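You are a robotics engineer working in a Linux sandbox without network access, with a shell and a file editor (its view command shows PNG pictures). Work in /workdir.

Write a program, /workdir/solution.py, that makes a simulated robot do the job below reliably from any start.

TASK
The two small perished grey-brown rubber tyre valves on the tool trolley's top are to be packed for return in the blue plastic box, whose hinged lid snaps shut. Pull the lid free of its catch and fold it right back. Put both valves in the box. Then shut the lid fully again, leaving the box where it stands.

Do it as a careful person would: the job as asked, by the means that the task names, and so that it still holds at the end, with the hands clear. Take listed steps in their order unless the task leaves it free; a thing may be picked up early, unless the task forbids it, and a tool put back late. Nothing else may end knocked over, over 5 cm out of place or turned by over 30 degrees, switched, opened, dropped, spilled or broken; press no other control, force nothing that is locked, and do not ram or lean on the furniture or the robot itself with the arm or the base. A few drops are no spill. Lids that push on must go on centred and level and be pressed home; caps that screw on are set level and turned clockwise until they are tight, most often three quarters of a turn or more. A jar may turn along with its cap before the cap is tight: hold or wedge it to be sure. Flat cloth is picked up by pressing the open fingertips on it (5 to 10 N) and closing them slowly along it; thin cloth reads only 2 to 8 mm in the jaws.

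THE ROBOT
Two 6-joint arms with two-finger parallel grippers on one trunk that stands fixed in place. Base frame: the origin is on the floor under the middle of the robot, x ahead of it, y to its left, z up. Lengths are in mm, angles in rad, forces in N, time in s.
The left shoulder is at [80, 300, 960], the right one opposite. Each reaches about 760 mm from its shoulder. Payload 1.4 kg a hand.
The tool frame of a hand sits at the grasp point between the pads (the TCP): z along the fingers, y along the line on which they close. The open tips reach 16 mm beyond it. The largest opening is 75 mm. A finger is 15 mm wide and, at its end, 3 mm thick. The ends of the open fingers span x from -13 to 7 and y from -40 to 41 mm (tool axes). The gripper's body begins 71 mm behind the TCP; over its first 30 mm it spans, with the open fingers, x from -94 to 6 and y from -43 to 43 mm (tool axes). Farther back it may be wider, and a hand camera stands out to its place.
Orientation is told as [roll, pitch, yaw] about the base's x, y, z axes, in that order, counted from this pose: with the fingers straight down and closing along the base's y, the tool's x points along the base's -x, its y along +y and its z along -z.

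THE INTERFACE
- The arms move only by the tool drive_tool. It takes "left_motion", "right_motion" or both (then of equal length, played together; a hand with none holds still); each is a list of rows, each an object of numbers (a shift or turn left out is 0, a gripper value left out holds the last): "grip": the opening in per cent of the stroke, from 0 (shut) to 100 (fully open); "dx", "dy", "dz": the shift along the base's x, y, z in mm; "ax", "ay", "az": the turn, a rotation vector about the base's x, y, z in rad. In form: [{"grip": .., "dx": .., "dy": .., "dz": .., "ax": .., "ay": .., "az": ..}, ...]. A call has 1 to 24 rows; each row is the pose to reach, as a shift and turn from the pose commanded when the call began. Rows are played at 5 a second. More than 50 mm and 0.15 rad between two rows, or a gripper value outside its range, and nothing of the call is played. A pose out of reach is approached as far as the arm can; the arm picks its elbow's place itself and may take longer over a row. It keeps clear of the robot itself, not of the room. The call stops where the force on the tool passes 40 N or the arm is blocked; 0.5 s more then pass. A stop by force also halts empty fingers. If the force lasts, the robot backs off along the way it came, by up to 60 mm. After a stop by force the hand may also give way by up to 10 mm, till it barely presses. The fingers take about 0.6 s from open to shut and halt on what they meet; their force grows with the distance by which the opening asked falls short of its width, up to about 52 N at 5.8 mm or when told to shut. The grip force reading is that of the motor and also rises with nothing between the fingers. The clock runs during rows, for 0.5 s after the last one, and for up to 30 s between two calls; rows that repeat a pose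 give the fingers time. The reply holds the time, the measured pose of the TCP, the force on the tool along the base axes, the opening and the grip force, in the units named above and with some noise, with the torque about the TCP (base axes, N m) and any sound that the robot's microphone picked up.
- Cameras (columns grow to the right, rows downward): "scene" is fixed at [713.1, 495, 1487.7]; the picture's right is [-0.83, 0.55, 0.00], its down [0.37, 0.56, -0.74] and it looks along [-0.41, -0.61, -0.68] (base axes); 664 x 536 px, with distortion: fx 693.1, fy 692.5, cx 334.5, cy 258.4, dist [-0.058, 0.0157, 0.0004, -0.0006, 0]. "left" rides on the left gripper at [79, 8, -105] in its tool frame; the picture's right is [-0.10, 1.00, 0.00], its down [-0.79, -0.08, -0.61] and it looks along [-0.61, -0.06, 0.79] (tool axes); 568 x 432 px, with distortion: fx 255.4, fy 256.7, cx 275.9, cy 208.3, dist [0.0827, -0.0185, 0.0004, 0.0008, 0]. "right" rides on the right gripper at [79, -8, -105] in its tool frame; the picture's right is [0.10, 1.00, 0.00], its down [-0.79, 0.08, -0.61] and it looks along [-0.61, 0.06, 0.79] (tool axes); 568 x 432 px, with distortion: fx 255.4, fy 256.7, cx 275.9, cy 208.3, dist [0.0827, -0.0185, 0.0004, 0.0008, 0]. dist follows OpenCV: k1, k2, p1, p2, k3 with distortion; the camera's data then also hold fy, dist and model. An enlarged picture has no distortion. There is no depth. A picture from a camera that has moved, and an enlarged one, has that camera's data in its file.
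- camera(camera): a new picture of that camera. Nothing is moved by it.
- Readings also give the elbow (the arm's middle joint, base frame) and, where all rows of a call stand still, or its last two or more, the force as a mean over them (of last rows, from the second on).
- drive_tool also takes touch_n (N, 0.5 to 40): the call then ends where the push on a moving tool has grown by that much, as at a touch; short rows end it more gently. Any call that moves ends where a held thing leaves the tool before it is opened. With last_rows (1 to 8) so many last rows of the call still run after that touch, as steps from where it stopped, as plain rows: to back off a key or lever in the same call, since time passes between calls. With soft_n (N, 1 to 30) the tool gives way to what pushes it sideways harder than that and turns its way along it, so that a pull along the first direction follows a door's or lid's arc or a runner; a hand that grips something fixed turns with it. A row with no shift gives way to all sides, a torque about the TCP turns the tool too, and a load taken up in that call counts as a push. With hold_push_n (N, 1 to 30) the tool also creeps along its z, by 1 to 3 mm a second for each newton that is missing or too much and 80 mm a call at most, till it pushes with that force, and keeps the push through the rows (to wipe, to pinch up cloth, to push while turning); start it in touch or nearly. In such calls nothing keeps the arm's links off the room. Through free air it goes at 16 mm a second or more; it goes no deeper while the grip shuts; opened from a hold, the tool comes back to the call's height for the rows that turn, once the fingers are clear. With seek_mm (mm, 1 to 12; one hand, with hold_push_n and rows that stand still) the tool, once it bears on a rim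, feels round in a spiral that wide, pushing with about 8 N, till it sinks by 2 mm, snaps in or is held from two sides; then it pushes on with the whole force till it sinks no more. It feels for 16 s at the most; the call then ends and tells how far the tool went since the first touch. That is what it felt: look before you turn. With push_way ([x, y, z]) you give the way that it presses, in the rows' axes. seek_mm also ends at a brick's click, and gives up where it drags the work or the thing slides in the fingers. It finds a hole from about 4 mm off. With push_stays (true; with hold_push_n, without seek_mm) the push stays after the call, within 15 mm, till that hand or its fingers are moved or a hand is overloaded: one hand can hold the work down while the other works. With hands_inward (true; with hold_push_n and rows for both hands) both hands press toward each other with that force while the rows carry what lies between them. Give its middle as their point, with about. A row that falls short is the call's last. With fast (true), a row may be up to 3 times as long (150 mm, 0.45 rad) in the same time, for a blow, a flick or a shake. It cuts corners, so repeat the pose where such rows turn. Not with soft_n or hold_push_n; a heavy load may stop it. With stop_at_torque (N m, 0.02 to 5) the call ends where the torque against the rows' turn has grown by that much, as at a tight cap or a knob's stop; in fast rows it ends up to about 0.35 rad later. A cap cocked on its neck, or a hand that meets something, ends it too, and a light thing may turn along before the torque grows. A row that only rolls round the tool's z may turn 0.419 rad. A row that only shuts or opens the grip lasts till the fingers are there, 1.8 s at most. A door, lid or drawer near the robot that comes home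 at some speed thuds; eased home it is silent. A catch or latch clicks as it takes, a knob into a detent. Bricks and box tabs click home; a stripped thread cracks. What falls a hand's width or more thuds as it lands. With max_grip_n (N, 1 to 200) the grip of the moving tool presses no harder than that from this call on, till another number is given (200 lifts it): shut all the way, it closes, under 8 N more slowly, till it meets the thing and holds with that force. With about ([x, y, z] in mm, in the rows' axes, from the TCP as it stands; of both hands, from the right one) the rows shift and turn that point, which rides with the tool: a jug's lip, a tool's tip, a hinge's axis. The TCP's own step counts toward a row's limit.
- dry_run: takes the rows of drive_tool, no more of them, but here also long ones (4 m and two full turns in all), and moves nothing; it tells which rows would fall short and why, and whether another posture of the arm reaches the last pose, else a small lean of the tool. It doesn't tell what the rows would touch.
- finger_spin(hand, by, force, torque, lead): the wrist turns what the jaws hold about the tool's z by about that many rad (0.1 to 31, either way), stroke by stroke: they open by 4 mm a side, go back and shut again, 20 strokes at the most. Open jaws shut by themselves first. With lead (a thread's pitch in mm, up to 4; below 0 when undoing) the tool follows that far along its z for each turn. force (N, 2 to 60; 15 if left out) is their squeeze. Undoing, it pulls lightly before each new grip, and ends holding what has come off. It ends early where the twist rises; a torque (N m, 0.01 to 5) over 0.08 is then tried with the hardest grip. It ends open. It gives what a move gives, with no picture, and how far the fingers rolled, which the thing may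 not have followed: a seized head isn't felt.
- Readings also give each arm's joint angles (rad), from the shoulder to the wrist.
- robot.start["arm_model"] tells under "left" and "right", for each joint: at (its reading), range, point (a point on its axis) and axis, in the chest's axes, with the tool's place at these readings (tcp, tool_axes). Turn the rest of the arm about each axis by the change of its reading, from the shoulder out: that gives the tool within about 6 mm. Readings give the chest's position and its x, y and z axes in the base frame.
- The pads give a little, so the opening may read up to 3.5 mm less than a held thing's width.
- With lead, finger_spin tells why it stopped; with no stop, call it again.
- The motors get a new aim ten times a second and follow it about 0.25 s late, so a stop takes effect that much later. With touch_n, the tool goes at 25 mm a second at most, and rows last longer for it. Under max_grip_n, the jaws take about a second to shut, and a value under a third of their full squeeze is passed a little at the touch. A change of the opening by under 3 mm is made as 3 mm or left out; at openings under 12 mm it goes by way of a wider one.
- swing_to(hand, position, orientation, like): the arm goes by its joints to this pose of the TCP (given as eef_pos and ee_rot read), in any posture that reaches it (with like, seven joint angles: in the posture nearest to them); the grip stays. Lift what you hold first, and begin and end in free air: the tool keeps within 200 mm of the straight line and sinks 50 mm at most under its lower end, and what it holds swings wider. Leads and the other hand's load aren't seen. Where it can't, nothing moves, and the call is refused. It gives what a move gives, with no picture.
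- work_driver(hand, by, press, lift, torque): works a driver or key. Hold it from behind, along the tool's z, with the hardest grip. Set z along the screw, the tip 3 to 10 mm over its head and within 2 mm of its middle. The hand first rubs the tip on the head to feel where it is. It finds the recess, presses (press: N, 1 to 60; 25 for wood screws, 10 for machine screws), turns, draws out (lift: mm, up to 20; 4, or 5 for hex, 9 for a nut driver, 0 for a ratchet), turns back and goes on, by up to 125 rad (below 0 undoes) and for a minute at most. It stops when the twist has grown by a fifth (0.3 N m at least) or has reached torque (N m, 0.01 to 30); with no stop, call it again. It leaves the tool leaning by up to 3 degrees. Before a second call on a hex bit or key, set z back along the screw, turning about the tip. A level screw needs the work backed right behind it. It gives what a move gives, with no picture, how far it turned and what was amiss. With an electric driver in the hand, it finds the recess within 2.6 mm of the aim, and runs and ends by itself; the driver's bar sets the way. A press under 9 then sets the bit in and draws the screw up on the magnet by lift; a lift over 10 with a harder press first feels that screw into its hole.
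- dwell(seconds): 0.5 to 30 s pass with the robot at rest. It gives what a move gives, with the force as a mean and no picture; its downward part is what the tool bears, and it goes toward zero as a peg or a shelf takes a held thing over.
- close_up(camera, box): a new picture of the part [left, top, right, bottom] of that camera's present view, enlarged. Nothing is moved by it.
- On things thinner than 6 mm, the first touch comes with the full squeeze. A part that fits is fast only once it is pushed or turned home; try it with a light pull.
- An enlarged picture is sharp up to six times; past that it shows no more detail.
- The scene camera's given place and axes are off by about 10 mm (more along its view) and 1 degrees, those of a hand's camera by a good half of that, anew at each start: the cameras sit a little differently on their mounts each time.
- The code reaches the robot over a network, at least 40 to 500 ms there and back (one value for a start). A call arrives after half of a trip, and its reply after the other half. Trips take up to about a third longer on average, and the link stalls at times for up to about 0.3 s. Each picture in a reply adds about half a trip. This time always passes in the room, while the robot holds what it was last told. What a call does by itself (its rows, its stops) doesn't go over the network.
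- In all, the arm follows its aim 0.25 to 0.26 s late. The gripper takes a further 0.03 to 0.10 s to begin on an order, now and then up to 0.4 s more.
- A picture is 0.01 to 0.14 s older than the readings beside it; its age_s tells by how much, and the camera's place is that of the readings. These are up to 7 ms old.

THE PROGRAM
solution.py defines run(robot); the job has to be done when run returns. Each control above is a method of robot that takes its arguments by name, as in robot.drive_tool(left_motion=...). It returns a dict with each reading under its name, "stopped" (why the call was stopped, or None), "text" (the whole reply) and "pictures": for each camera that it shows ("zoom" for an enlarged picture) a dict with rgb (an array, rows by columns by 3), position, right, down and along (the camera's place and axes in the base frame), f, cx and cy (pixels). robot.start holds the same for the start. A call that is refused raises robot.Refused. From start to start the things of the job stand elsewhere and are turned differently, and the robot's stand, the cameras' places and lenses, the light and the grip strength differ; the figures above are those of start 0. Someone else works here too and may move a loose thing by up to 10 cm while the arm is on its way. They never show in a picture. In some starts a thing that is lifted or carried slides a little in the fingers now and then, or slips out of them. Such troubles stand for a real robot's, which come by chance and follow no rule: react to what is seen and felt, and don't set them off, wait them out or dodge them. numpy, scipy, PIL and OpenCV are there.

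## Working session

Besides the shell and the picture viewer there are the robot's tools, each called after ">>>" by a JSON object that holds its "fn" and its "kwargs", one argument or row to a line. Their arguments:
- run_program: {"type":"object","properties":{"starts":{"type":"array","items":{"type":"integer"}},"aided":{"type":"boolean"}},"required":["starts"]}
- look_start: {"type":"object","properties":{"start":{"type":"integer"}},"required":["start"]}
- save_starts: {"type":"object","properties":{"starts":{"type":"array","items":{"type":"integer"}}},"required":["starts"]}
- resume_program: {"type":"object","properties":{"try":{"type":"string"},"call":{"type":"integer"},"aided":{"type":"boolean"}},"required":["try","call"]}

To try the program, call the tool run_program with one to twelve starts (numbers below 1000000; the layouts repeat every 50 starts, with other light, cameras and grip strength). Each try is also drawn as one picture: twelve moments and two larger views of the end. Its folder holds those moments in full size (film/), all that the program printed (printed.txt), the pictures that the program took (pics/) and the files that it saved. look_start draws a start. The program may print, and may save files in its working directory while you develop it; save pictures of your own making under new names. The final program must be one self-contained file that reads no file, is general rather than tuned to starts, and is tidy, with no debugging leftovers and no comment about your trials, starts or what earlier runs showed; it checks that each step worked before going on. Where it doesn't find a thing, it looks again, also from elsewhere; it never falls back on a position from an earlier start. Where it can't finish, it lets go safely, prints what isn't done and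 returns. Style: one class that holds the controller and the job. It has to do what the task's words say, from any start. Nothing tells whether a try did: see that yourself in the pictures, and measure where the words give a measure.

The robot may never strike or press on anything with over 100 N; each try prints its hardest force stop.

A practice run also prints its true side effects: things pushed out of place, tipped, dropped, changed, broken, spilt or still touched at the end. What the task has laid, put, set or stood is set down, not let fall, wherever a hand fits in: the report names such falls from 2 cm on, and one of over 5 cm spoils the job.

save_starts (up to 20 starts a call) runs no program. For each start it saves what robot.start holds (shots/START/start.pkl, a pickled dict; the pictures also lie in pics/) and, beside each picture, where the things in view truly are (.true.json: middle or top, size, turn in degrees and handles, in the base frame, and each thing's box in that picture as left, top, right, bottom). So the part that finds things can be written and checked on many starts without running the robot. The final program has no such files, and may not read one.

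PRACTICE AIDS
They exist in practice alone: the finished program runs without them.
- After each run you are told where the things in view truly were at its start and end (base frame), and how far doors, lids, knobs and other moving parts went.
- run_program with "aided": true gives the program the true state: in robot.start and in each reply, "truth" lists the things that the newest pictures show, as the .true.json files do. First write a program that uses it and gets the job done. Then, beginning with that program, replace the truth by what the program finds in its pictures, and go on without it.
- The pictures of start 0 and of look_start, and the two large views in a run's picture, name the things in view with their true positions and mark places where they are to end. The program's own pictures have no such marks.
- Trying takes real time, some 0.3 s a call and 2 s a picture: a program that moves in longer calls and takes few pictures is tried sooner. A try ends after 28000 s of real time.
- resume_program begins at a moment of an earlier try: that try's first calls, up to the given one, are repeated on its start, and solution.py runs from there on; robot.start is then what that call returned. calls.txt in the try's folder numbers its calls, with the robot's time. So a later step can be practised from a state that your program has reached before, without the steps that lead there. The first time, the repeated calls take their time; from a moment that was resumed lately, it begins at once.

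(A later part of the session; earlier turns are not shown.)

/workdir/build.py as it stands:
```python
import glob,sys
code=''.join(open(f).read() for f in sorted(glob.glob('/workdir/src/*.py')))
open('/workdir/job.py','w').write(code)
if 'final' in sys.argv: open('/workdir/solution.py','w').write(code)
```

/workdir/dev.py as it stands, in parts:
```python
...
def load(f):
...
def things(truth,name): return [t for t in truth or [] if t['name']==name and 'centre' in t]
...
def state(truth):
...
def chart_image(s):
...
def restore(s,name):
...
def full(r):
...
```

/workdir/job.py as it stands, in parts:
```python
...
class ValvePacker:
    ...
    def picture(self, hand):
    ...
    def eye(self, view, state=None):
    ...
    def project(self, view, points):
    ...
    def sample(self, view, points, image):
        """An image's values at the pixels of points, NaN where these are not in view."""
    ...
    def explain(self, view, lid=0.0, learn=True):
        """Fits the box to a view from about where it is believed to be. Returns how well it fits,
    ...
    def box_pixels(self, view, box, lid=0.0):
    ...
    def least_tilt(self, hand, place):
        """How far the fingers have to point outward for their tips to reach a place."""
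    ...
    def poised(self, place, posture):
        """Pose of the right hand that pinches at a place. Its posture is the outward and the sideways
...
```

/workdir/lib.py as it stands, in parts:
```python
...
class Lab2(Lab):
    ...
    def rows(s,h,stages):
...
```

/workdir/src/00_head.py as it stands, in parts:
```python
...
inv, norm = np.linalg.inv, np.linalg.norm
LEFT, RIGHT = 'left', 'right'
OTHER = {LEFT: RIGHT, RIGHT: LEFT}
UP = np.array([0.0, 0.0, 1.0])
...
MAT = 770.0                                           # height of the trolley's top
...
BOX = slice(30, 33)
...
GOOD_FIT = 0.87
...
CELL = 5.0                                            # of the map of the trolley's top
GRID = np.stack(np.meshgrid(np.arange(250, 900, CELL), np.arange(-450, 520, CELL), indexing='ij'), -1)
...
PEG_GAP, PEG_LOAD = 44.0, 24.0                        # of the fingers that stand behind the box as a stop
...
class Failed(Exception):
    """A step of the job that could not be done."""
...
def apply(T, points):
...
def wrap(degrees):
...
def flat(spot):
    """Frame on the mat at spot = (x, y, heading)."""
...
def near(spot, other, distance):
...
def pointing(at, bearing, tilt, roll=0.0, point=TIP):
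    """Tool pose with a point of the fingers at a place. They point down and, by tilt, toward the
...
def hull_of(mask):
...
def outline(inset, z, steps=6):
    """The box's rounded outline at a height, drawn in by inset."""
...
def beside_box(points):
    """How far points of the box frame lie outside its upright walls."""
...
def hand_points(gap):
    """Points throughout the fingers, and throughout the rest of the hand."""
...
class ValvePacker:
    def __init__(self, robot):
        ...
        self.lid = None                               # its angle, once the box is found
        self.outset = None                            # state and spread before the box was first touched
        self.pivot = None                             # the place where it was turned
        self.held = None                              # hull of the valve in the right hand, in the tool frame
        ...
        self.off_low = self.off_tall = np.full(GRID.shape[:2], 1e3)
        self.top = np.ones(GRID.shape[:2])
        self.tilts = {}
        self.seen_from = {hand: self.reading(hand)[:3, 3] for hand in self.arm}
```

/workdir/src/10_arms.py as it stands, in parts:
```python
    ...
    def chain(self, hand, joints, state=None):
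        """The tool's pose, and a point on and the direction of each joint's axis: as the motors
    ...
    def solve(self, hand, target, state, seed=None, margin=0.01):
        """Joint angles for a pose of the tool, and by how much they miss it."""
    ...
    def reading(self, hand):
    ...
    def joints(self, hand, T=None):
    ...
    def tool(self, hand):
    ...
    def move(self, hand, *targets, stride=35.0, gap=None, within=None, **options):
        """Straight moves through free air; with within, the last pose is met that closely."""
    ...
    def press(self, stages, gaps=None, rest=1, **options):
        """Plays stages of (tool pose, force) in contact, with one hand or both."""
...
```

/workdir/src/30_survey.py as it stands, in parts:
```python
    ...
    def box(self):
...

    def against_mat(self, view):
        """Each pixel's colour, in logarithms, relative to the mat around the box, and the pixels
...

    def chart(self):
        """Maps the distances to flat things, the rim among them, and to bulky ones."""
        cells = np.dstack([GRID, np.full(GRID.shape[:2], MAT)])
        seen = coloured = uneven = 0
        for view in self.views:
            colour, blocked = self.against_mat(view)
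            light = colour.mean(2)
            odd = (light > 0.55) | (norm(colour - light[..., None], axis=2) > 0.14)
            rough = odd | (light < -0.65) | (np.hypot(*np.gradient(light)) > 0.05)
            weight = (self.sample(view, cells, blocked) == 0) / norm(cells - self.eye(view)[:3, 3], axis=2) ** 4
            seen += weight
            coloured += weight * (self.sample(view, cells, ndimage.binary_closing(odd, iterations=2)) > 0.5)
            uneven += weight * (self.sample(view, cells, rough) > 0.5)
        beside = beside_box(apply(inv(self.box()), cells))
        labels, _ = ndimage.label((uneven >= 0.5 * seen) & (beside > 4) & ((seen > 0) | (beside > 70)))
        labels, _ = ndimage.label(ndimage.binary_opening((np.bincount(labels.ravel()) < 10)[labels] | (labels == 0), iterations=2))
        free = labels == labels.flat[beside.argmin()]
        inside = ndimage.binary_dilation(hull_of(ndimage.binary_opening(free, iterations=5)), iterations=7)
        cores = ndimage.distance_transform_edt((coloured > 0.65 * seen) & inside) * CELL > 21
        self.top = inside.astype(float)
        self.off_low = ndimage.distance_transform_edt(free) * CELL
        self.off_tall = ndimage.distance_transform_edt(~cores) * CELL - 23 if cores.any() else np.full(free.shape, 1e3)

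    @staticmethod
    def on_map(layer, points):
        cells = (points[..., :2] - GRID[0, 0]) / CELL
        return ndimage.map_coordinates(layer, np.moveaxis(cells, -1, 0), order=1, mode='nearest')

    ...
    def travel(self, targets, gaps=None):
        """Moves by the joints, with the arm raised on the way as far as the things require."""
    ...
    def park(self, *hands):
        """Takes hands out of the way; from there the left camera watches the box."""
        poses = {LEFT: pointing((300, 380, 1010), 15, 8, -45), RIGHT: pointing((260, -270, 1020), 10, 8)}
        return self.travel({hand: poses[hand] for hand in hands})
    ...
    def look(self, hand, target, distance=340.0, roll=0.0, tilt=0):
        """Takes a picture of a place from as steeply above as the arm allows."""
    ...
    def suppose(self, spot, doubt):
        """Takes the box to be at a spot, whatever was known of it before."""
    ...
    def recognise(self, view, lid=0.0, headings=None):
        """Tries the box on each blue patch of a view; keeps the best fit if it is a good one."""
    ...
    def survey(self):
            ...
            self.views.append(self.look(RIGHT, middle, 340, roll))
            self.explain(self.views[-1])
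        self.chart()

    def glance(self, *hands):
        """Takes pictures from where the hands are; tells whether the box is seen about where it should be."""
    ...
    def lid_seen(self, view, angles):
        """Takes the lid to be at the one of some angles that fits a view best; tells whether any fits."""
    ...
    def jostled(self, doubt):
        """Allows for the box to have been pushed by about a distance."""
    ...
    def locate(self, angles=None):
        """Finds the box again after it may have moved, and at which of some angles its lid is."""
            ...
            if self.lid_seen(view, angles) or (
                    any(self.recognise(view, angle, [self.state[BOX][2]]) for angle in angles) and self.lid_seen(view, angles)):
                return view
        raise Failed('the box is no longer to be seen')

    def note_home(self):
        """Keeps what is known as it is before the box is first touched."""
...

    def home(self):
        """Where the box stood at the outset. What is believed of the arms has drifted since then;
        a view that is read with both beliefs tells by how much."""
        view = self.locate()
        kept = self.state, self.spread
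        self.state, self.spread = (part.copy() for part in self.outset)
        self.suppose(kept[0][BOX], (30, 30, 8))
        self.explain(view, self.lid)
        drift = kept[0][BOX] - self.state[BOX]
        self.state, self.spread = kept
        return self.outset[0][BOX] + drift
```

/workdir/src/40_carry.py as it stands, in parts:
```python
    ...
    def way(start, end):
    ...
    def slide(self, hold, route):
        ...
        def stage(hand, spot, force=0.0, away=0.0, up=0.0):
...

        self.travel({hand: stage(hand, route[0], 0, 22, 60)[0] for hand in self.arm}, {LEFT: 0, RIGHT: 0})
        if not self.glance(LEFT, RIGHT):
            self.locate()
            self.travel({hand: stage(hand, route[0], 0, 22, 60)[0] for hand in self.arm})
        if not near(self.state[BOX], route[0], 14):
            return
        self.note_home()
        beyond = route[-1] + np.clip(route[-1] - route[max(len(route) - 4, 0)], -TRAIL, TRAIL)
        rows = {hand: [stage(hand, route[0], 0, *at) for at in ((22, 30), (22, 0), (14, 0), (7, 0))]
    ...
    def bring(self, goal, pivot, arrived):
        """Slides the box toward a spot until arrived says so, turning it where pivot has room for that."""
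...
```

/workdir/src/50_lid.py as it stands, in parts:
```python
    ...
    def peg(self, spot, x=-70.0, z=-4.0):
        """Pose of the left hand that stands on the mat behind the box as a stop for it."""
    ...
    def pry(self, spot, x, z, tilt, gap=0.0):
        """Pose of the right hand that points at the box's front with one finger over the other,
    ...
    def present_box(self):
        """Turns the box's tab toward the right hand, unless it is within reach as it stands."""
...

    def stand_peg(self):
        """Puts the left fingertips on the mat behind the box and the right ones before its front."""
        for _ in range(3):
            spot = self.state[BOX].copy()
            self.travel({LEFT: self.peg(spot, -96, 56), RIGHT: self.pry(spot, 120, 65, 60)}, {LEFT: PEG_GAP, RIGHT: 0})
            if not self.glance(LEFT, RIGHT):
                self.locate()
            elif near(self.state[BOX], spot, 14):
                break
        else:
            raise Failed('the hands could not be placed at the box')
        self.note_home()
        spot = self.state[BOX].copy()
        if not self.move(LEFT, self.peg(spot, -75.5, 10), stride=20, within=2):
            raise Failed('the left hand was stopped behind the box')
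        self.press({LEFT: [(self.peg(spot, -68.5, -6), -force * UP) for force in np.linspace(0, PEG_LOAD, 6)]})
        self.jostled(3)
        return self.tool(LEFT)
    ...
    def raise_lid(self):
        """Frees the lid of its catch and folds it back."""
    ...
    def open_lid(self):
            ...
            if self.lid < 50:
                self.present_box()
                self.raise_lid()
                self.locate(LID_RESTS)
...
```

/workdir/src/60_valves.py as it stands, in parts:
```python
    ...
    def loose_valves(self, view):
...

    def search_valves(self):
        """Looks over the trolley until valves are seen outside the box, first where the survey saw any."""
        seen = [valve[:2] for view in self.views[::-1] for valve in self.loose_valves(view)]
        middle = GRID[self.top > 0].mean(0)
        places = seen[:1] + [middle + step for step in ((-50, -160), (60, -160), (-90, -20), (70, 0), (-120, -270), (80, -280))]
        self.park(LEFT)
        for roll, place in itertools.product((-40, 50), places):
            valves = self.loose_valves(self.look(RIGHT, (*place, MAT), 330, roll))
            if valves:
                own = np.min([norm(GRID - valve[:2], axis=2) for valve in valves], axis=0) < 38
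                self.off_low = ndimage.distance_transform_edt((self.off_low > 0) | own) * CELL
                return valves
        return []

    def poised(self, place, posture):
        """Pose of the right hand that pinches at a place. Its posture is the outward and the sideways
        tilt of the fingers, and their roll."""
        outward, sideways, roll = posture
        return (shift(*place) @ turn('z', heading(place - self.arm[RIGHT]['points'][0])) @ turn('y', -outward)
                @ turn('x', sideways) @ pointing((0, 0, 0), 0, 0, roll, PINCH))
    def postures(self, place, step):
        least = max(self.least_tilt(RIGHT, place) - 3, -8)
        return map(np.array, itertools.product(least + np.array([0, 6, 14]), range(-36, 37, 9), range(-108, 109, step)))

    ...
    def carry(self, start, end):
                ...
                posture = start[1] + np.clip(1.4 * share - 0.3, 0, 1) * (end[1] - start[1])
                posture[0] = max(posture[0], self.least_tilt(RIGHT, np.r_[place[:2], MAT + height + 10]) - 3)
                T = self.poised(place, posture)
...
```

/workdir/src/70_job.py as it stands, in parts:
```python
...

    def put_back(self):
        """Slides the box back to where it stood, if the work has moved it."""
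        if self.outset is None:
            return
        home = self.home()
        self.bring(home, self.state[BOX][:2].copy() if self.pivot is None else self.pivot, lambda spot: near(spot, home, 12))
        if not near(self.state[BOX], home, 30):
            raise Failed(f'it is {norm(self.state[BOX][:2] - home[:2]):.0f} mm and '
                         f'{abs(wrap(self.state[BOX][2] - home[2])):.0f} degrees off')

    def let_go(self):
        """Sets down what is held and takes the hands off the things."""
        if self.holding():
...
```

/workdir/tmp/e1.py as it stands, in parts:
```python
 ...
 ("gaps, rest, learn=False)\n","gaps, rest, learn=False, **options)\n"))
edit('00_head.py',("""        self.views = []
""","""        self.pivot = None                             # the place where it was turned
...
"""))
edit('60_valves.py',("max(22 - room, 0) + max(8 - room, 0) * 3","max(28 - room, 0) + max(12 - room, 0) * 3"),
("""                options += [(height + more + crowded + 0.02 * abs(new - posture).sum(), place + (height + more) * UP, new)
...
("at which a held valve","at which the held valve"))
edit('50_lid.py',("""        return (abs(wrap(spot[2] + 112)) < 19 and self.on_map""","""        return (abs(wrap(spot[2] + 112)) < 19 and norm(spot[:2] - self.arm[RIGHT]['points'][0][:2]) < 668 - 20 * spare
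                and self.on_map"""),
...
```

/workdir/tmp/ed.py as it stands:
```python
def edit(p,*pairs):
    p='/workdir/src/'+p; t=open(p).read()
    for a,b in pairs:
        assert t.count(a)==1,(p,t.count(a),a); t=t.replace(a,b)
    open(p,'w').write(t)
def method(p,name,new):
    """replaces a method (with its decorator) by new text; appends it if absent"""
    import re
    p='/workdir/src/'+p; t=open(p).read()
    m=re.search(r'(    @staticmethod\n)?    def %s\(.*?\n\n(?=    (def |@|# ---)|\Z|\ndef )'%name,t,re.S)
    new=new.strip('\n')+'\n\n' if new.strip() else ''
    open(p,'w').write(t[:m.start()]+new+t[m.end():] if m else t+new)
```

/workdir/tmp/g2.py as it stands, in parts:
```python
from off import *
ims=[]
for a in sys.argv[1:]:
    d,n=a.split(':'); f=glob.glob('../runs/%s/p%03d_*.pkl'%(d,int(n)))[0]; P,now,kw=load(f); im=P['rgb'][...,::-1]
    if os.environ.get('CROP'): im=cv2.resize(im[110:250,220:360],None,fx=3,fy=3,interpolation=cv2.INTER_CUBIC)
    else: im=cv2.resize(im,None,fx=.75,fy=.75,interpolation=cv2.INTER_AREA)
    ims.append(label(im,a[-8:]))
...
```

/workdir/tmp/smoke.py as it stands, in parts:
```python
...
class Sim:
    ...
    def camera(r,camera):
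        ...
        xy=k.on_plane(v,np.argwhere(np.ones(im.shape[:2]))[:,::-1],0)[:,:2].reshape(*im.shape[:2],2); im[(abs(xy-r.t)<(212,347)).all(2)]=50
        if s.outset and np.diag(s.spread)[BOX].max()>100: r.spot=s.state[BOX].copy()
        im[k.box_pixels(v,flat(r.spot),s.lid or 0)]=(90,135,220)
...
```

```bash
cd /workdir/tmp; cat > k7.py <<'E'
from r3 import *
last=None
for f in sorted(glob.glob('../runs/053_start57/p*.pkl')):
    P,now,kw=load(f); b=things(now['truth'],'leak finder bottle')
    if b and b[0]['centre']!=last: last=b[0]['centre']; print(f[-12:],last)
s=ValvePacker(Fake(0)); restore(s,'../runs/053_start57/s_opening.pkl'); sv=ValvePacker(Fake(0)); restore(sv,'../runs/053_start57/s_the.pkl')
c=np.unravel_index(s.off_tall.argmin(),s.off_tall.shape); core=GRID[s.off_tall<=-22.9]; print('map core',core.mean(0),core.min(0),core.max(0),'right foot',s.state[21:24],sv.state[21:24])
f=open('../runs/053_start57/drives.pkl','rb')
while 1:
    try: n,kw,r=pickle.load(f)
    except EOFError: break
    if 107<=n<=122:
        s.now.update(r); T=s.tool(RIGHT); pts=apply(T,np.vstack(hand_points(36.))); pts=pts[pts[:,2]<MAT+190]
        print(n,len(kw.get('right_motion',[])),'pinch',apply(T,PINCH),'F',r['right_wrist_force'],'gap',r['right_finger_gap'],'to bottle %.0f'%(norm(pts[:,:2]-(520,-245),axis=1).min()-36 if len(pts) else 999),r['stopped'])
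E
python k7.py; python g2.py 053_start57:108 053_start57:110 053_start57:118 053_start57:131
```

```text
7/p002_l.pkl [520.0, -245.0, 865.0]
7/p118_l.pkl [524.0, -250.0, 865.0]
map core [ 534.8 -278.8] [ 520. -310.] [ 545. -255.] right foot [ 3.4 -2.6  0.6] [ 5.7 -0.3 -1.3]
107 8 pinch [ 434.2 -164.5  942.5] F [-3.5, -1.8, -1.5] gap 0.0 to bottle 55 None
109 13 pinch [ 506.8 -131.2  839.7] F [-4.8, -2.8, 0.3] gap 36.0 to bottle 26 None
111 5 pinch [ 523.3 -151.9  798.9] F [-0.6, 1.5, 1.7] gap 36.0 to bottle 1 None
112 2 pinch [ 520.9 -152.6  795.4] F [-1.6, -0.5, -0.2] gap 36.0 to bottle 1 None
113 5 pinch [ 525.4 -156.4  780.7] F [-0.4, 2.0, 5.7] gap 36.0 to bottle -4 None
114 7 pinch [ 522.1 -157.4  779.2] F [0.7, 2.3, 7.3] gap 13.9 to bottle -4 None
115 5 pinch [ 519.  -155.9  802.5] F [0.5, -0.7, -2.5] gap 13.9 to bottle -2 None
116 24 pinch [536.4  48.  826.9] F [-4.9, -3.0, 0.3] gap 13.6 to bottle 199 None
117 14 pinch [536.  157.1 809.8] F [-2.3, -3.0, 0.8] gap 13.6 to bottle 214 None
119 2 pinch [543.3 168.3 801.2] F [-7.0, -7.7, 1.8] gap 13.6 to bottle 222 None
120 4 pinch [546.2 167.3 793.1] F [0.0, -0.6, 1.3] gap 13.6 to bottle 221 None
121 3 pinch [546.  169.7 791.5] F [-2.2, -2.9, 1.0] gap 26.4 to bottle 223 None
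122 9 pinch [526.1 148.  894.8] F [5.7, 4.4, -0.4] gap 26.7 to bottle 204 None
```

View /workdir/tmp/m.png

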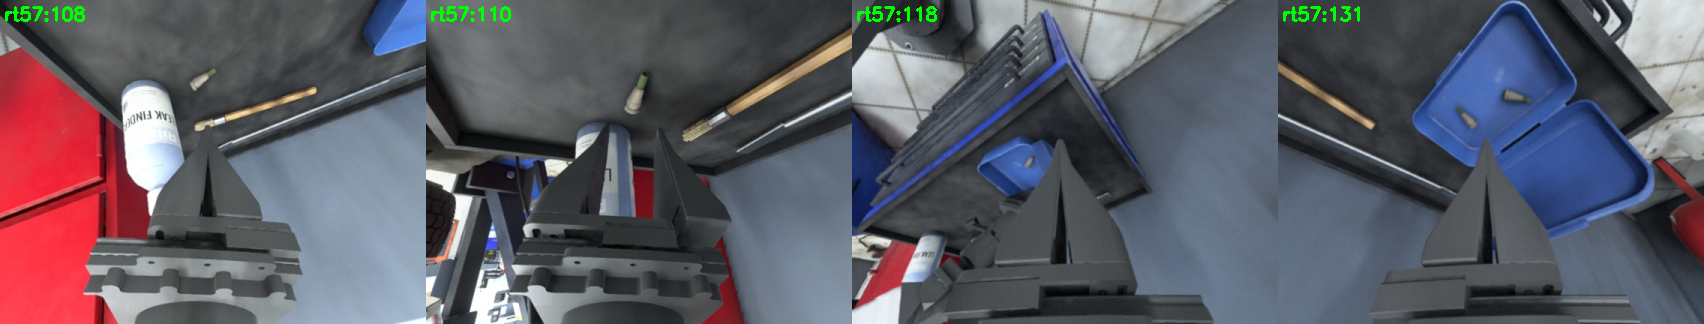

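```bash
cd /workdir/tmp; cat > k8.py <<'E'
from r3 import *
s=ValvePacker(Fake(0)); restore(s,'../runs/053_start57/s_packing.pkl'); print(np.degrees(s.lag[RIGHT]))
s.held=VALVE@np.diag([1,1,1.])+PINCH
place=apply(s.box(),(0,55,19)); print(place,s.least_tilt(RIGHT,place),s.least_tilt(RIGHT,place+(0,0,45)))
for up in(0,25,45):
    T=s.poised(place+(0,0,up),(45,0,36)); q,m=s.solve(RIGHT,T,s.state); print(up,np.degrees(q),m)
f=open('../runs/053_start57/drives.pkl','rb')
while 1:
    try: n,kw,r=pickle.load(f)
    except EOFError: break
    if n in(97,115,116,117,119,120,121):
        s.now.update(r); rows=kw['right_motion']; print(n,np.degrees(s.joints(RIGHT)),s.reading(RIGHT)[:3,3],'dz',[round(x['dz']) for x in rows],'last',[round(rows[-1][k]) for k in('dx','dy')],r['clock'])
E
python k8.py
```

```text
[[-0.2 -0.4 -0.5 -0.5 -0.3 -0.2]
 [ 0.1  0.3  0.6  0.2  0.3  0.1]]
[545.7 168.2 789. ] 48 48
0 [ 47.   75.4  36.5  22.8  92.3 -35. ] 0.0065611797219909005
25 [ 47.   73.7  35.   26.8  92.3 -35. ] 6.522963704016214
45 [ 47.   72.6  35.   30.3  92.3 -35. ] 27.334999030086976
97 [ 49.   62.3  50.2  25.9  71.4 -56.3] [470.  199.6 845.6] dz [5, 19, 13, 13, 18, 18, 13, 19, 14, 14, 15, 16, 12, 23, 17, 17, 17] last [-61, 305] 203.4
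115 [ 22.9  49.3  73.1  53.5 117.7  89.7] [ 513.4 -149.7  810.8] dz [15, 35, 44, 53, 53] last [8, 10] 239.5
116 [ 39.1  63.   44.1  43.7 102.3  13.1] [530.5  50.1 835.7] dz [10, 25, 14, 14, 14, 14, 14, 14, 14, 24, 14, 14, 25, 14, 14, 25, 13, 14, 13, 13, 13, 12, 12, 12] last [14, 202] 247.2
117 [ 47.   72.9  34.5  31.1  92.2 -35. ] [530.2 157.6 818.3] dz [0, -1, -1, 0, 0, 0, 0, 0, 0, 1, 1, 2, 1, -19] last [-2, 105] 250.9
119 [ 47.2  74.5  35.1  25.6  92.2 -35. ] [537.3 168.5 809.5] dz [-4, -9] last [8, 10] 253.0
120 [ 47.   74.7  37.   22.9  92.3 -35.1] [540.1 167.5 801.4] dz [-5, -9, -13, -13] last [3, -3] 254.8
121 [ 47.1  75.1  36.8  22.4  92.4 -35. ] [539.9 169.8 799.7] dz [-4, -4, -4] last [-3, 2] 256.3
```

```bash
cd /workdir/tmp; cat > e2.py <<'E'
from ed import *
edit('00_head.py',("""        self.outset = None                            # state and spread before the box was first touched
""","""        self.outset = None                            # the last view, state and spread before it was touched
        self.touched = False
"""))
method('30_survey.py','against_mat','''
    def against_mat(self, view, mat):
        """Holds a view against the colour at some points of the bare mat. Tells for each cell of the map
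        whether it is in view, whether it has another colour, and whether it is uneven in any way."""
        cells = np.dstack([GRID, np.full(GRID.shape[:2], MAT)])
        colour = np.log(cv2.GaussianBlur(view['rgb'].astype(np.float32), (0, 0), 1.0) + 12)
        blocked = view['hidden'] | (ndimage.distance_transform_edt(~self.box_pixels(view, self.box(), self.lid)) < 7)
        mat = mat[self.sample(view, mat, blocked) == 0]
        if len(mat) < 10:
            return np.zeros((3, *GRID.shape[:2]), bool)
        u, v = self.project(view, mat).round().astype(int).T
        colour -= np.median(colour[v, u], axis=0)
        light = colour.mean(2)
        odd = (light > 0.55) | (norm(colour - light[..., None], axis=2) > 0.14)
        rough = odd | (light < -0.65) | (np.hypot(*np.gradient(light)) > 0.05)
        return (self.sample(view, cells, blocked) == 0, self.sample(view, cells, ndimage.binary_closing(odd, iterations=2)) > 0.5,
                self.sample(view, cells, rough) > 0.5)
''')
method('30_survey.py','chart','''
    def chart(self):
        """Maps the distances to flat things, the rim among them, and to bulky ones."""
        cells = np.dstack([GRID, np.full(GRID.shape[:2], MAT)])
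        ring = apply(self.box(), np.vstack([outline(-width, 0, 12) for width in (15, 30, 45, 60)]))
        seen = coloured = uneven = 0
        for view in self.views:
            shown, odd, rough = self.against_mat(view, ring)
            weight = shown / norm(cells - self.eye(view)[:3, 3], axis=2) ** 4
            seen, coloured, uneven = seen + weight, coloured + weight * odd, uneven + weight * rough
        beside = beside_box(apply(inv(self.box()), cells))
        labels, _ = ndimage.label((uneven >= 0.5 * seen) & (beside > 4) & ((seen > 0) | (beside > 70)))
        labels, _ = ndimage.label(ndimage.binary_opening((np.bincount(labels.ravel()) < 10)[labels] | (labels == 0), iterations=2))
        free = labels == labels.flat[beside.argmin()]
        self.top = ndimage.binary_dilation(hull_of(ndimage.binary_opening(free, iterations=5)), iterations=7)
        self.off_low = ndimage.distance_transform_edt(free) * CELL
        self.chart_bulky(coloured > 0.65 * seen)

    def chart_bulky(self, coloured):
        cores = ndimage.distance_transform_edt(coloured & self.top) * CELL > 21
        if cores.any():
            self.off_tall = ndimage.distance_transform_edt(~cores) * CELL - 23
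''')
edit('30_survey.py',("(cells, -1, 0), order=1, mode='nearest')","(cells, -1, 0), float, order=1, mode='nearest')"),
("pointing((300, 380, 1010), 15, 8, -45)","pointing((300, 380, 1010), -40, 28)"),
("""            self.explain(self.views[-1])
        self.chart()
""","""            self.explain(self.views[-1])
        self.chart()
        self.locate()
"""),
("""                    any(self.recognise(view, angle, [self.state[BOX][2]]) for angle in angles) and self.lid_seen(view, angles)):
""","""                    any(self.recognise(view, angle, [self.state[BOX][2]]) for angle in angles) and self.lid_seen(view, angles)):
                if not self.touched:
                    self.outset = view, self.state.copy(), self.spread.copy()
"""))
edit('00_head.py',("np.ones(GRID.shape[:2])\n","np.ones(GRID.shape[:2], bool)\n"))
method('30_survey.py','note_home','''
    def approach(self, spot, targets, gaps):
        """Brings the hands to poses near the box; tells whether it still stands at the spot that they are meant for."""
        self.travel(targets, gaps)
        if not (self.glance(LEFT, RIGHT) and near(self.state[BOX], spot, 14)):
            self.locate()
            if not near(self.state[BOX], spot, 14):
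                return False
            self.travel(targets, gaps)
            self.glance(LEFT, RIGHT)
        self.touched = True
        return True
''')
method('30_survey.py','home','''
    def home(self):
        """Where the box stood at the outset. What is believed of the arms has drifted since then; a
        view from the same pose as then, read with both beliefs, tells by how much."""
        first, state, spread = self.outset
        hand = first['hand']
        self.park(OTHER[hand])
        self.travel({hand: self.chain(hand, first['joints'], self.state)[0]}, {hand: 0})
        view = self.picture(hand)
        if self.explain(view, self.lid) < GOOD_FIT:
            view = self.locate()
        kept, (self.state, self.spread) = (self.state, self.spread), (state.copy(), spread.copy())
        self.suppose(kept[0][BOX], (30, 30, 8))
        self.explain(view, self.lid)
        drift = kept[0][BOX] - self.state[BOX]
        self.state, self.spread = kept
        return state[BOX] + drift
''')
edit('40_carry.py',("""        self.travel({hand: stage(hand, route[0], 0, 22, 60)[0] for hand in self.arm}, {LEFT: 0, RIGHT: 0})
        if not self.glance(LEFT, RIGHT):
            self.locate()
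            self.travel({hand: stage(hand, route[0], 0, 22, 60)[0] for hand in self.arm})
        if not near(self.state[BOX], route[0], 14):
            return
        self.note_home()
""","""        if not self.approach(route[0], {hand: stage(hand, route[0], 0, 22, 60)[0] for hand in self.arm}, {LEFT: 0, RIGHT: 0}):
            return
"""))
method('50_lid.py','stand_peg','''
    def stand_peg(self):
        """Puts the left fingertips on the mat behind the box and the right ones before its front."""
        for _ in range(3):
            self.present_box()
            spot = self.state[BOX].copy()
            if self.approach(spot, {LEFT: self.peg(spot, -96, 56), RIGHT: self.pry(spot, 120, 65, 60)}, {LEFT: PEG_GAP, RIGHT: 0}):
                break
        else:
            raise Failed('the hands could not be placed at the box')
        spot = self.state[BOX].copy()
        if not self.move(LEFT, self.peg(spot, -75.5, 10), stride=20, within=2):
            raise Failed('the left hand was stopped behind the box')
        self.press({LEFT: [(self.peg(spot, -68.5, -6), -force * UP) for force in np.linspace(0, PEG_LOAD, 6)]})
        self.jostled(3)
        return self.tool(LEFT)
''')
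edit('50_lid.py',("""                self.present_box()
                self.raise_lid()""","""                self.raise_lid()"""))
method('60_valves.py','search_valves','''
    def search_valves(self):
        """Looks over the trolley until valves are seen outside the box, first where the survey saw any.
        That view also brings the map up to date around them."""
        seen = [valve[:2] for view in self.views[::-1] for valve in self.loose_valves(view)]
        middle = GRID[self.top].mean(0)
        places = seen[:1] + [middle + step for step in ((-50, -160), (60, -160), (-90, -20), (70, 0), (-120, -270), (80, -280))]
        self.park(LEFT)
        for roll, place in itertools.product((-50, 40), places):
            view = self.look(RIGHT, (*place, MAT), 340, roll)
            valves = self.loose_valves(view)
            if valves:
                own = np.min([norm(GRID - valve[:2], axis=2) for valve in valves], axis=0) < 38
                self.off_low = ndimage.distance_transform_edt((self.off_low > 0) | own) * CELL
                shown, odd, _ = self.against_mat(view, np.insert(GRID[self.off_low > 20], 2, MAT, axis=1))
                self.chart_bulky(np.where(shown, odd, self.off_tall <= 0))
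                return valves
        return []
''')
edit('60_valves.py',("MAT + height + 10]) - 3)","MAT + height + 10]) + 2)"))
method('70_job.py','put_back','''
    def put_back(self):
        """Slides the box back to where it stood, if the work has moved it."""
        for tolerance in (14, 18, 25, 32) if self.touched else ():
            home = self.home()
            if near(self.state[BOX], home, tolerance):
                return
            if tolerance == 32:
                raise Failed(f'it is {norm(self.state[BOX][:2] - home[:2]):.0f} mm and '
                             f'{abs(wrap(self.state[BOX][2] - home[2])):.0f} degrees off')
            self.bring(home, home[:2] if self.pivot is None else self.pivot, lambda spot: near(spot, home, 12))
''')
E
python e2.py && cd .. && python build.py && cd tmp && sed -i 's/s\.outset and/s.touched and/' smoke.py && cat > v6.py <<'E'
from r3 import *
ims=[]
for a,S in(('053_start57:108','053_start57/s_packing.pkl'),('053_start57:86','053_start57/s_opening.pkl'),('053_start125:92','053_start125/s_packing.pkl'),('052_start78:78','052_start78/s5.pkl'),('052_start78:80','052_start78/s5.pkl')):
    s,v,now=get(a,S); s.top=s.top>0
    if s.top.all(): s.top=ndimage.binary_dilation(hull_of(s.off_low>10),iterations=9)
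    b=things(now['truth'],'leak finder bottle')[0]['centre'][:2]; V=np.array([t['centre'][:2] for t in things(now['truth'],'perished snap-in valve')]); old=s.on_map(s.off_tall,V); i0,px=chart_image(s)
    shown,odd,_=s.against_mat(v,np.insert(GRID[s.off_low>20],2,MAT,axis=1)); s.chart_bulky(np.where(shown,odd,s.off_tall<=0))
    print(a,'true',norm(V-b,axis=1)-36,'old',old,'new',s.on_map(s.off_tall,V)); i1,px=chart_image(s)
    for i in(i0,i1): cv2.circle(i,px(b).tolist(),14,(0,255,0))
    ims.append(np.vstack([i0[30:220,:330],i1[30:220,:330]]))
sheet(ims,5)
s=ValvePacker(Fake(0)); print(s.solve(LEFT,pointing((300,380,1010),-40,28),s.state))
E
python v6.py
```

```text
053_start57:108 true [424.5  60. ] old [448.1  83. ] new [432.  68.]
053_start57:86 true [109.  60.] old [132.  83.] new [117.  68.]
053_start125:92 true [429.9  60. ] old [447.4  78. ] new [432.4  63. ]
052_start78:78 true [109.  60.] old [137.   88.1] new [127.6  78.9]
052_start78:80 true [109.  60.] old [137.   88.1] new [137.  88.]
(array([-0.5, -0.2,  1.8,  1.3,  1.1, -1.1]), np.float64(0.0009286779449603347))
```

View /workdir/tmp/m.png

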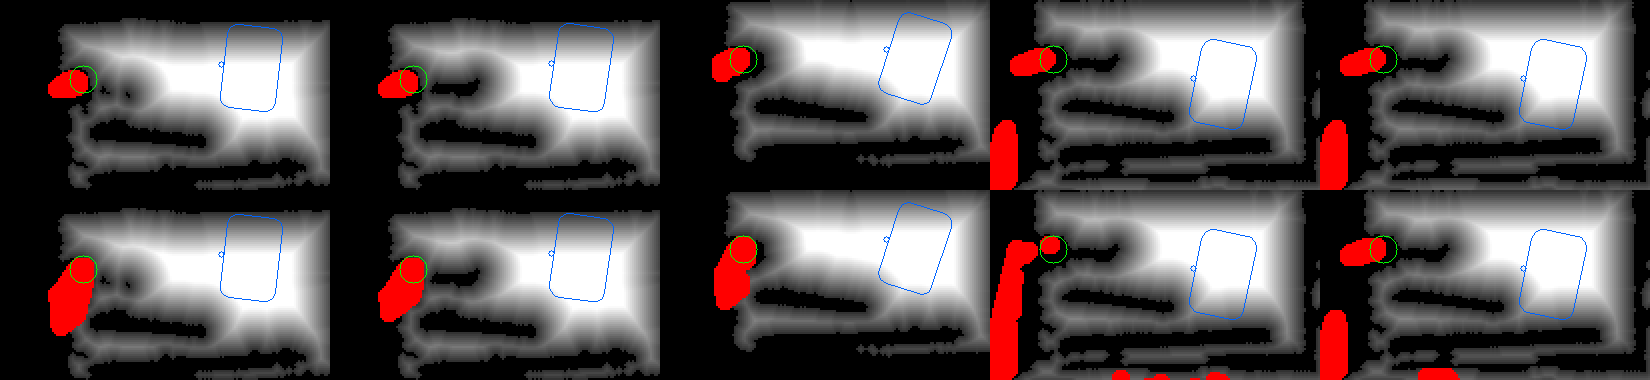

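```bash
cd /workdir/tmp; python - <<'E'
from ed import *
edit('30_survey.py',("(~cores) * CELL - 23","(~cores) * CELL - 35"))
edit('60_valves.py',("range(-36, 37, 9), range(-108, 109, step)","range(-36, 37, step), range(-108, 109, step)"))
E
cd ..; python build.py; cd tmp; timeout 550 python smoke.py 7 | tail -3; grep -n "EXC\|Error\|==" smoke/log.txt | head
```

```text
FAILED shutting the lid 141
end 155 BOX [475. 206. -12.] tilt [0, 0, 0] LID [-0.0, -0.0, -0.0]
3:== the whole job True 32
24:== opening the lid and packing the valves True 70
39:== packing both valves True 106
51:== shutting the lid False 141
55:== leaving the box where it stood True 154
```

```bash
cd /workdir && ls && cat solution.py && wc -l src/*.py && cat build.py && cat dev.py
```

```text
__pycache__
build.py
dev.py
job.py
kit.py
lib.py
pics
plan_test.py
runs
shots
solution.py
src
start0
tmp
vis.py
import sys; sys.path.insert(0,'/workdir')
from dev import *
run=logged(full)
  211 src/00_head.py
  146 src/10_arms.py
  192 src/20_sight.py
  249 src/30_survey.py
   90 src/40_carry.py
  225 src/50_lid.py
  204 src/60_valves.py
   45 src/70_job.py
 1362 total
import glob,sys
code=''.join(open(f).read() for f in sorted(glob.glob('/workdir/src/*.py')))
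open('/workdir/job.py','w').write(code)
if 'final' in sys.argv: open('/workdir/solution.py','w').write(code)
"""development wrapper: logs calls, saves pictures and truth"""
import pickle, numpy as np, cv2, traceback
from job import *
np.set_printoptions(precision=1,suppress=True,linewidth=200)
class Spy:
    def __init__(s,robot): s._r=robot; s.start=robot.start; s.Refused=robot.Refused; s.n=0; s.truth=robot.start.get('truth'); s.last=dict(robot.start); s.tag=''; s.log=[]
    def __getattr__(s,name):
        def call(**kw):
            r=getattr(s._r,name)(**kw); s.n+=1
            if name!='dry_run': s.last.update(r)
            if r.get('truth'): s.truth=r['truth']
            if name in('camera','close_up'):
                P=r['pictures']; P=P.get('zoom') or P[kw['camera']]
                nm='p%03d_%s%s'%(s.n,kw['camera'][0],s.tag)
                Q=dict(P); Q['rgb']=cv2.imencode('.png',P['rgb'][...,::-1])[1].tobytes()
                pickle.dump((Q,{k:v for k,v in s.last.items() if k not in('pictures','text')},kw),open(nm+'.pkl','wb'))
            else:
                if name=='drive_tool': pickle.dump((s.n,kw,{k:v for k,v in r.items() if k not in('pictures','truth')}),open('drives.pkl','ab'))
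                extra=[l[:150] for l in r['text'].split('\n') if l and not l.startswith(('left_','right_','left joints','right joints','chest','clock','stops so far'))]
                if extra or r['stopped']: print('   !! call',s.n,extra or r['stopped'])
            return r
        return call
def load(f):
    P,now,kw=pickle.load(open(f,'rb')); P['rgb']=cv2.imdecode(np.frombuffer(P['rgb'],np.uint8),1)[...,::-1].copy(); return P,now,kw
def things(truth,name): return [t for t in truth or [] if t['name']==name and 'centre' in t]
def true_spot(truth):
    b=things(truth,'lunch box')
    return np.array([*b[0]['centre'][:2],wrap(b[0]['yaw']-90)]) if b else None
def state(truth):
    b=things(truth,'lunch box'); l=things(truth,'lunch box lid')
    return 'BOX %s tilt %s LID %s'%(true_spot(truth),[t['tilt'] for t in b],[t['now'] for t in l])
def dump(s,name,**kw):
    d={k:v for k,v in s.__dict__.items() if k not in('robot','now','views','arm') and not callable(v)}; d.update(kw); pickle.dump(d,open(name,'wb'))
def chart_image(s):
    im=np.dstack([np.clip(s.off_low*2,0,255)*(s.off_low>0)+40*(s.off_low>0)]*3).clip(0,255).astype(np.uint8); im[s.off_tall<=0]=(0,0,255)
    im=cv2.resize(im,None,fx=2,fy=2,interpolation=cv2.INTER_NEAREST)
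    px=lambda p:np.round(((np.array(p)[...,:2]-GRID[0,0])/CELL+.5)*2).astype(np.int32)[...,::-1]
    cv2.polylines(im,[px(apply(s.box(),outline(0,0)))],True,(255,100,0)); cv2.circle(im,px(apply(s.box(),(75,0,0))).tolist(),3,(255,100,0))
    return im,px
import sys,contextlib
def logged(f):
    def run(robot):
        out=sys.stdout
        with open('log.txt','w') as log, contextlib.redirect_stdout(log):
            try: f(Spy(robot))
            except Exception as e:
                traceback.print_exc(limit=-3,file=log,chain=False); tb=traceback.extract_tb(e.__traceback__)[-1]; print('EXC',repr(e)[:200],tb.name,tb.lineno,file=out)
    return run
def note(*a):
    print(*a); print(*a,file=sys.__stdout__)
def trace(s,r,*names):
    """logs entry and exit of methods with the true state"""
    import functools
    for nm in names:
        def wrapf(f,nm=nm):
            def g(*a,**k):
                out=f(*a,**k); ts=true_spot(r.truth); e=None if ts is None else s.state[BOX]-ts
                if e is not None: e[2]=wrap(e[2])
                ar=[np.round(x,1).tolist() if isinstance(x,(np.ndarray,float)) and np.size(x)<4 else x if isinstance(x,(int,str,tuple)) else '.' for x in a]
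                print('[%d t%d] %s%s -> %s | est err %s sd %s | %s'%(r.n,s.now['clock'],nm,ar,out if isinstance(out,(bool,int,float,np.bool_)) or (isinstance(out,np.ndarray) and out.size<4) else '',e,np.sqrt(np.diag(s.spread)[BOX]),state(r.truth))); return out
            return g
        setattr(s,nm,wrapf(getattr(s,nm)))
def hands(s,spot):
    B=inv(flat(spot)); R=B@s.tool(RIGHT); L=B@s.tool(LEFT); n=s.now
    return 'R tip %s th %.0f gap %.1f F %s | L tip %s F %s'%(apply(R,TIP),np.degrees(np.arccos(-R[2,2])),s.gap(RIGHT),B[:3,:3]@n['right_wrist_force'],apply(L,PEG_TIP),B[:3,:3]@n['left_wrist_force'])
def restore(s,name):
    d=pickle.load(open(name,'rb')); s.__dict__.update(d); s.state=s.state[:33]; s.spread=s.spread[:33,:33]; return d
def maker(r):
    if 'arm_model' not in r.start: r.start=dict(r.start,arm_model=pickle.load(open('/workdir/shots/0/start.pkl','rb'))['arm_model'])
    return ValvePacker(r)
lid=lambda r:(things(r.truth,'lunch box lid') or [dict(now=-99)])[0]['now']
def watch(s,r,*names):
    """logs both hands after each of these methods"""
    for nm in names:
        def wrapf(f,nm=nm):
            def g(*a,**k):
                out=f(*a,**k); print(r.n,nm,np.round(a[2][-1]).tolist() if nm=='lean' else '',out if isinstance(out,bool) else '',hands(s,s.state[BOX]),state(r.truth)); return out
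            return g
        setattr(s,nm,wrapf(getattr(s,nm)))
def valves(truth): return [np.round([*t['centre'],t['yaw'],t['tilt']]).astype(int).tolist() for t in things(truth,'perished snap-in valve')]
def instrument(s,r):
    trace(s,r,'survey','slide','locate','work_spot','stand_peg','face_seam','spring_catch','slip_under','raise_lid','tip_lid_back','lower_lid','press_lid','home')
    watch(s,r,'lean')
    def wrapf(nm,show):
        f=getattr(s,nm)
        def g(*a,**k):
            out=f(*a,**k); print('[%d] %s'%(r.n,nm),show(a,out),'gap %.1f'%s.gap(RIGHT),'V',valves(r.truth)); return out
        setattr(s,nm,g)
    rd=lambda x:np.round(x).astype(int).tolist()
    wrapf('search_valves',lambda a,o:[rd(v) for v in o]); wrapf('packed_valves',lambda a,o:[rd(v) for v in o])
    wrapf('pick_valve',lambda a,o:o and [rd(v) for v in o]); wrapf('berth_for',lambda a,o:[rd(apply(inv(s.box()),o[0])),rd(o[1])])
    wrapf('carry',lambda a,o:o); wrapf('release',lambda a,o:'')
    f=s.attempt
    def attempt(what,*steps):
        ok=f(what,*steps); dump(s,'s_%s.pkl'%what.split()[0],call=r.n)
        print('==',what,ok,r.n)
        if not ok: print('FAILED',what,r.n,file=sys.__stdout__)
        return ok
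    s.attempt=attempt
def full(r):
    s=maker(r); instrument(s,r); s.work(); note('end',r.n,state(r.truth))
```

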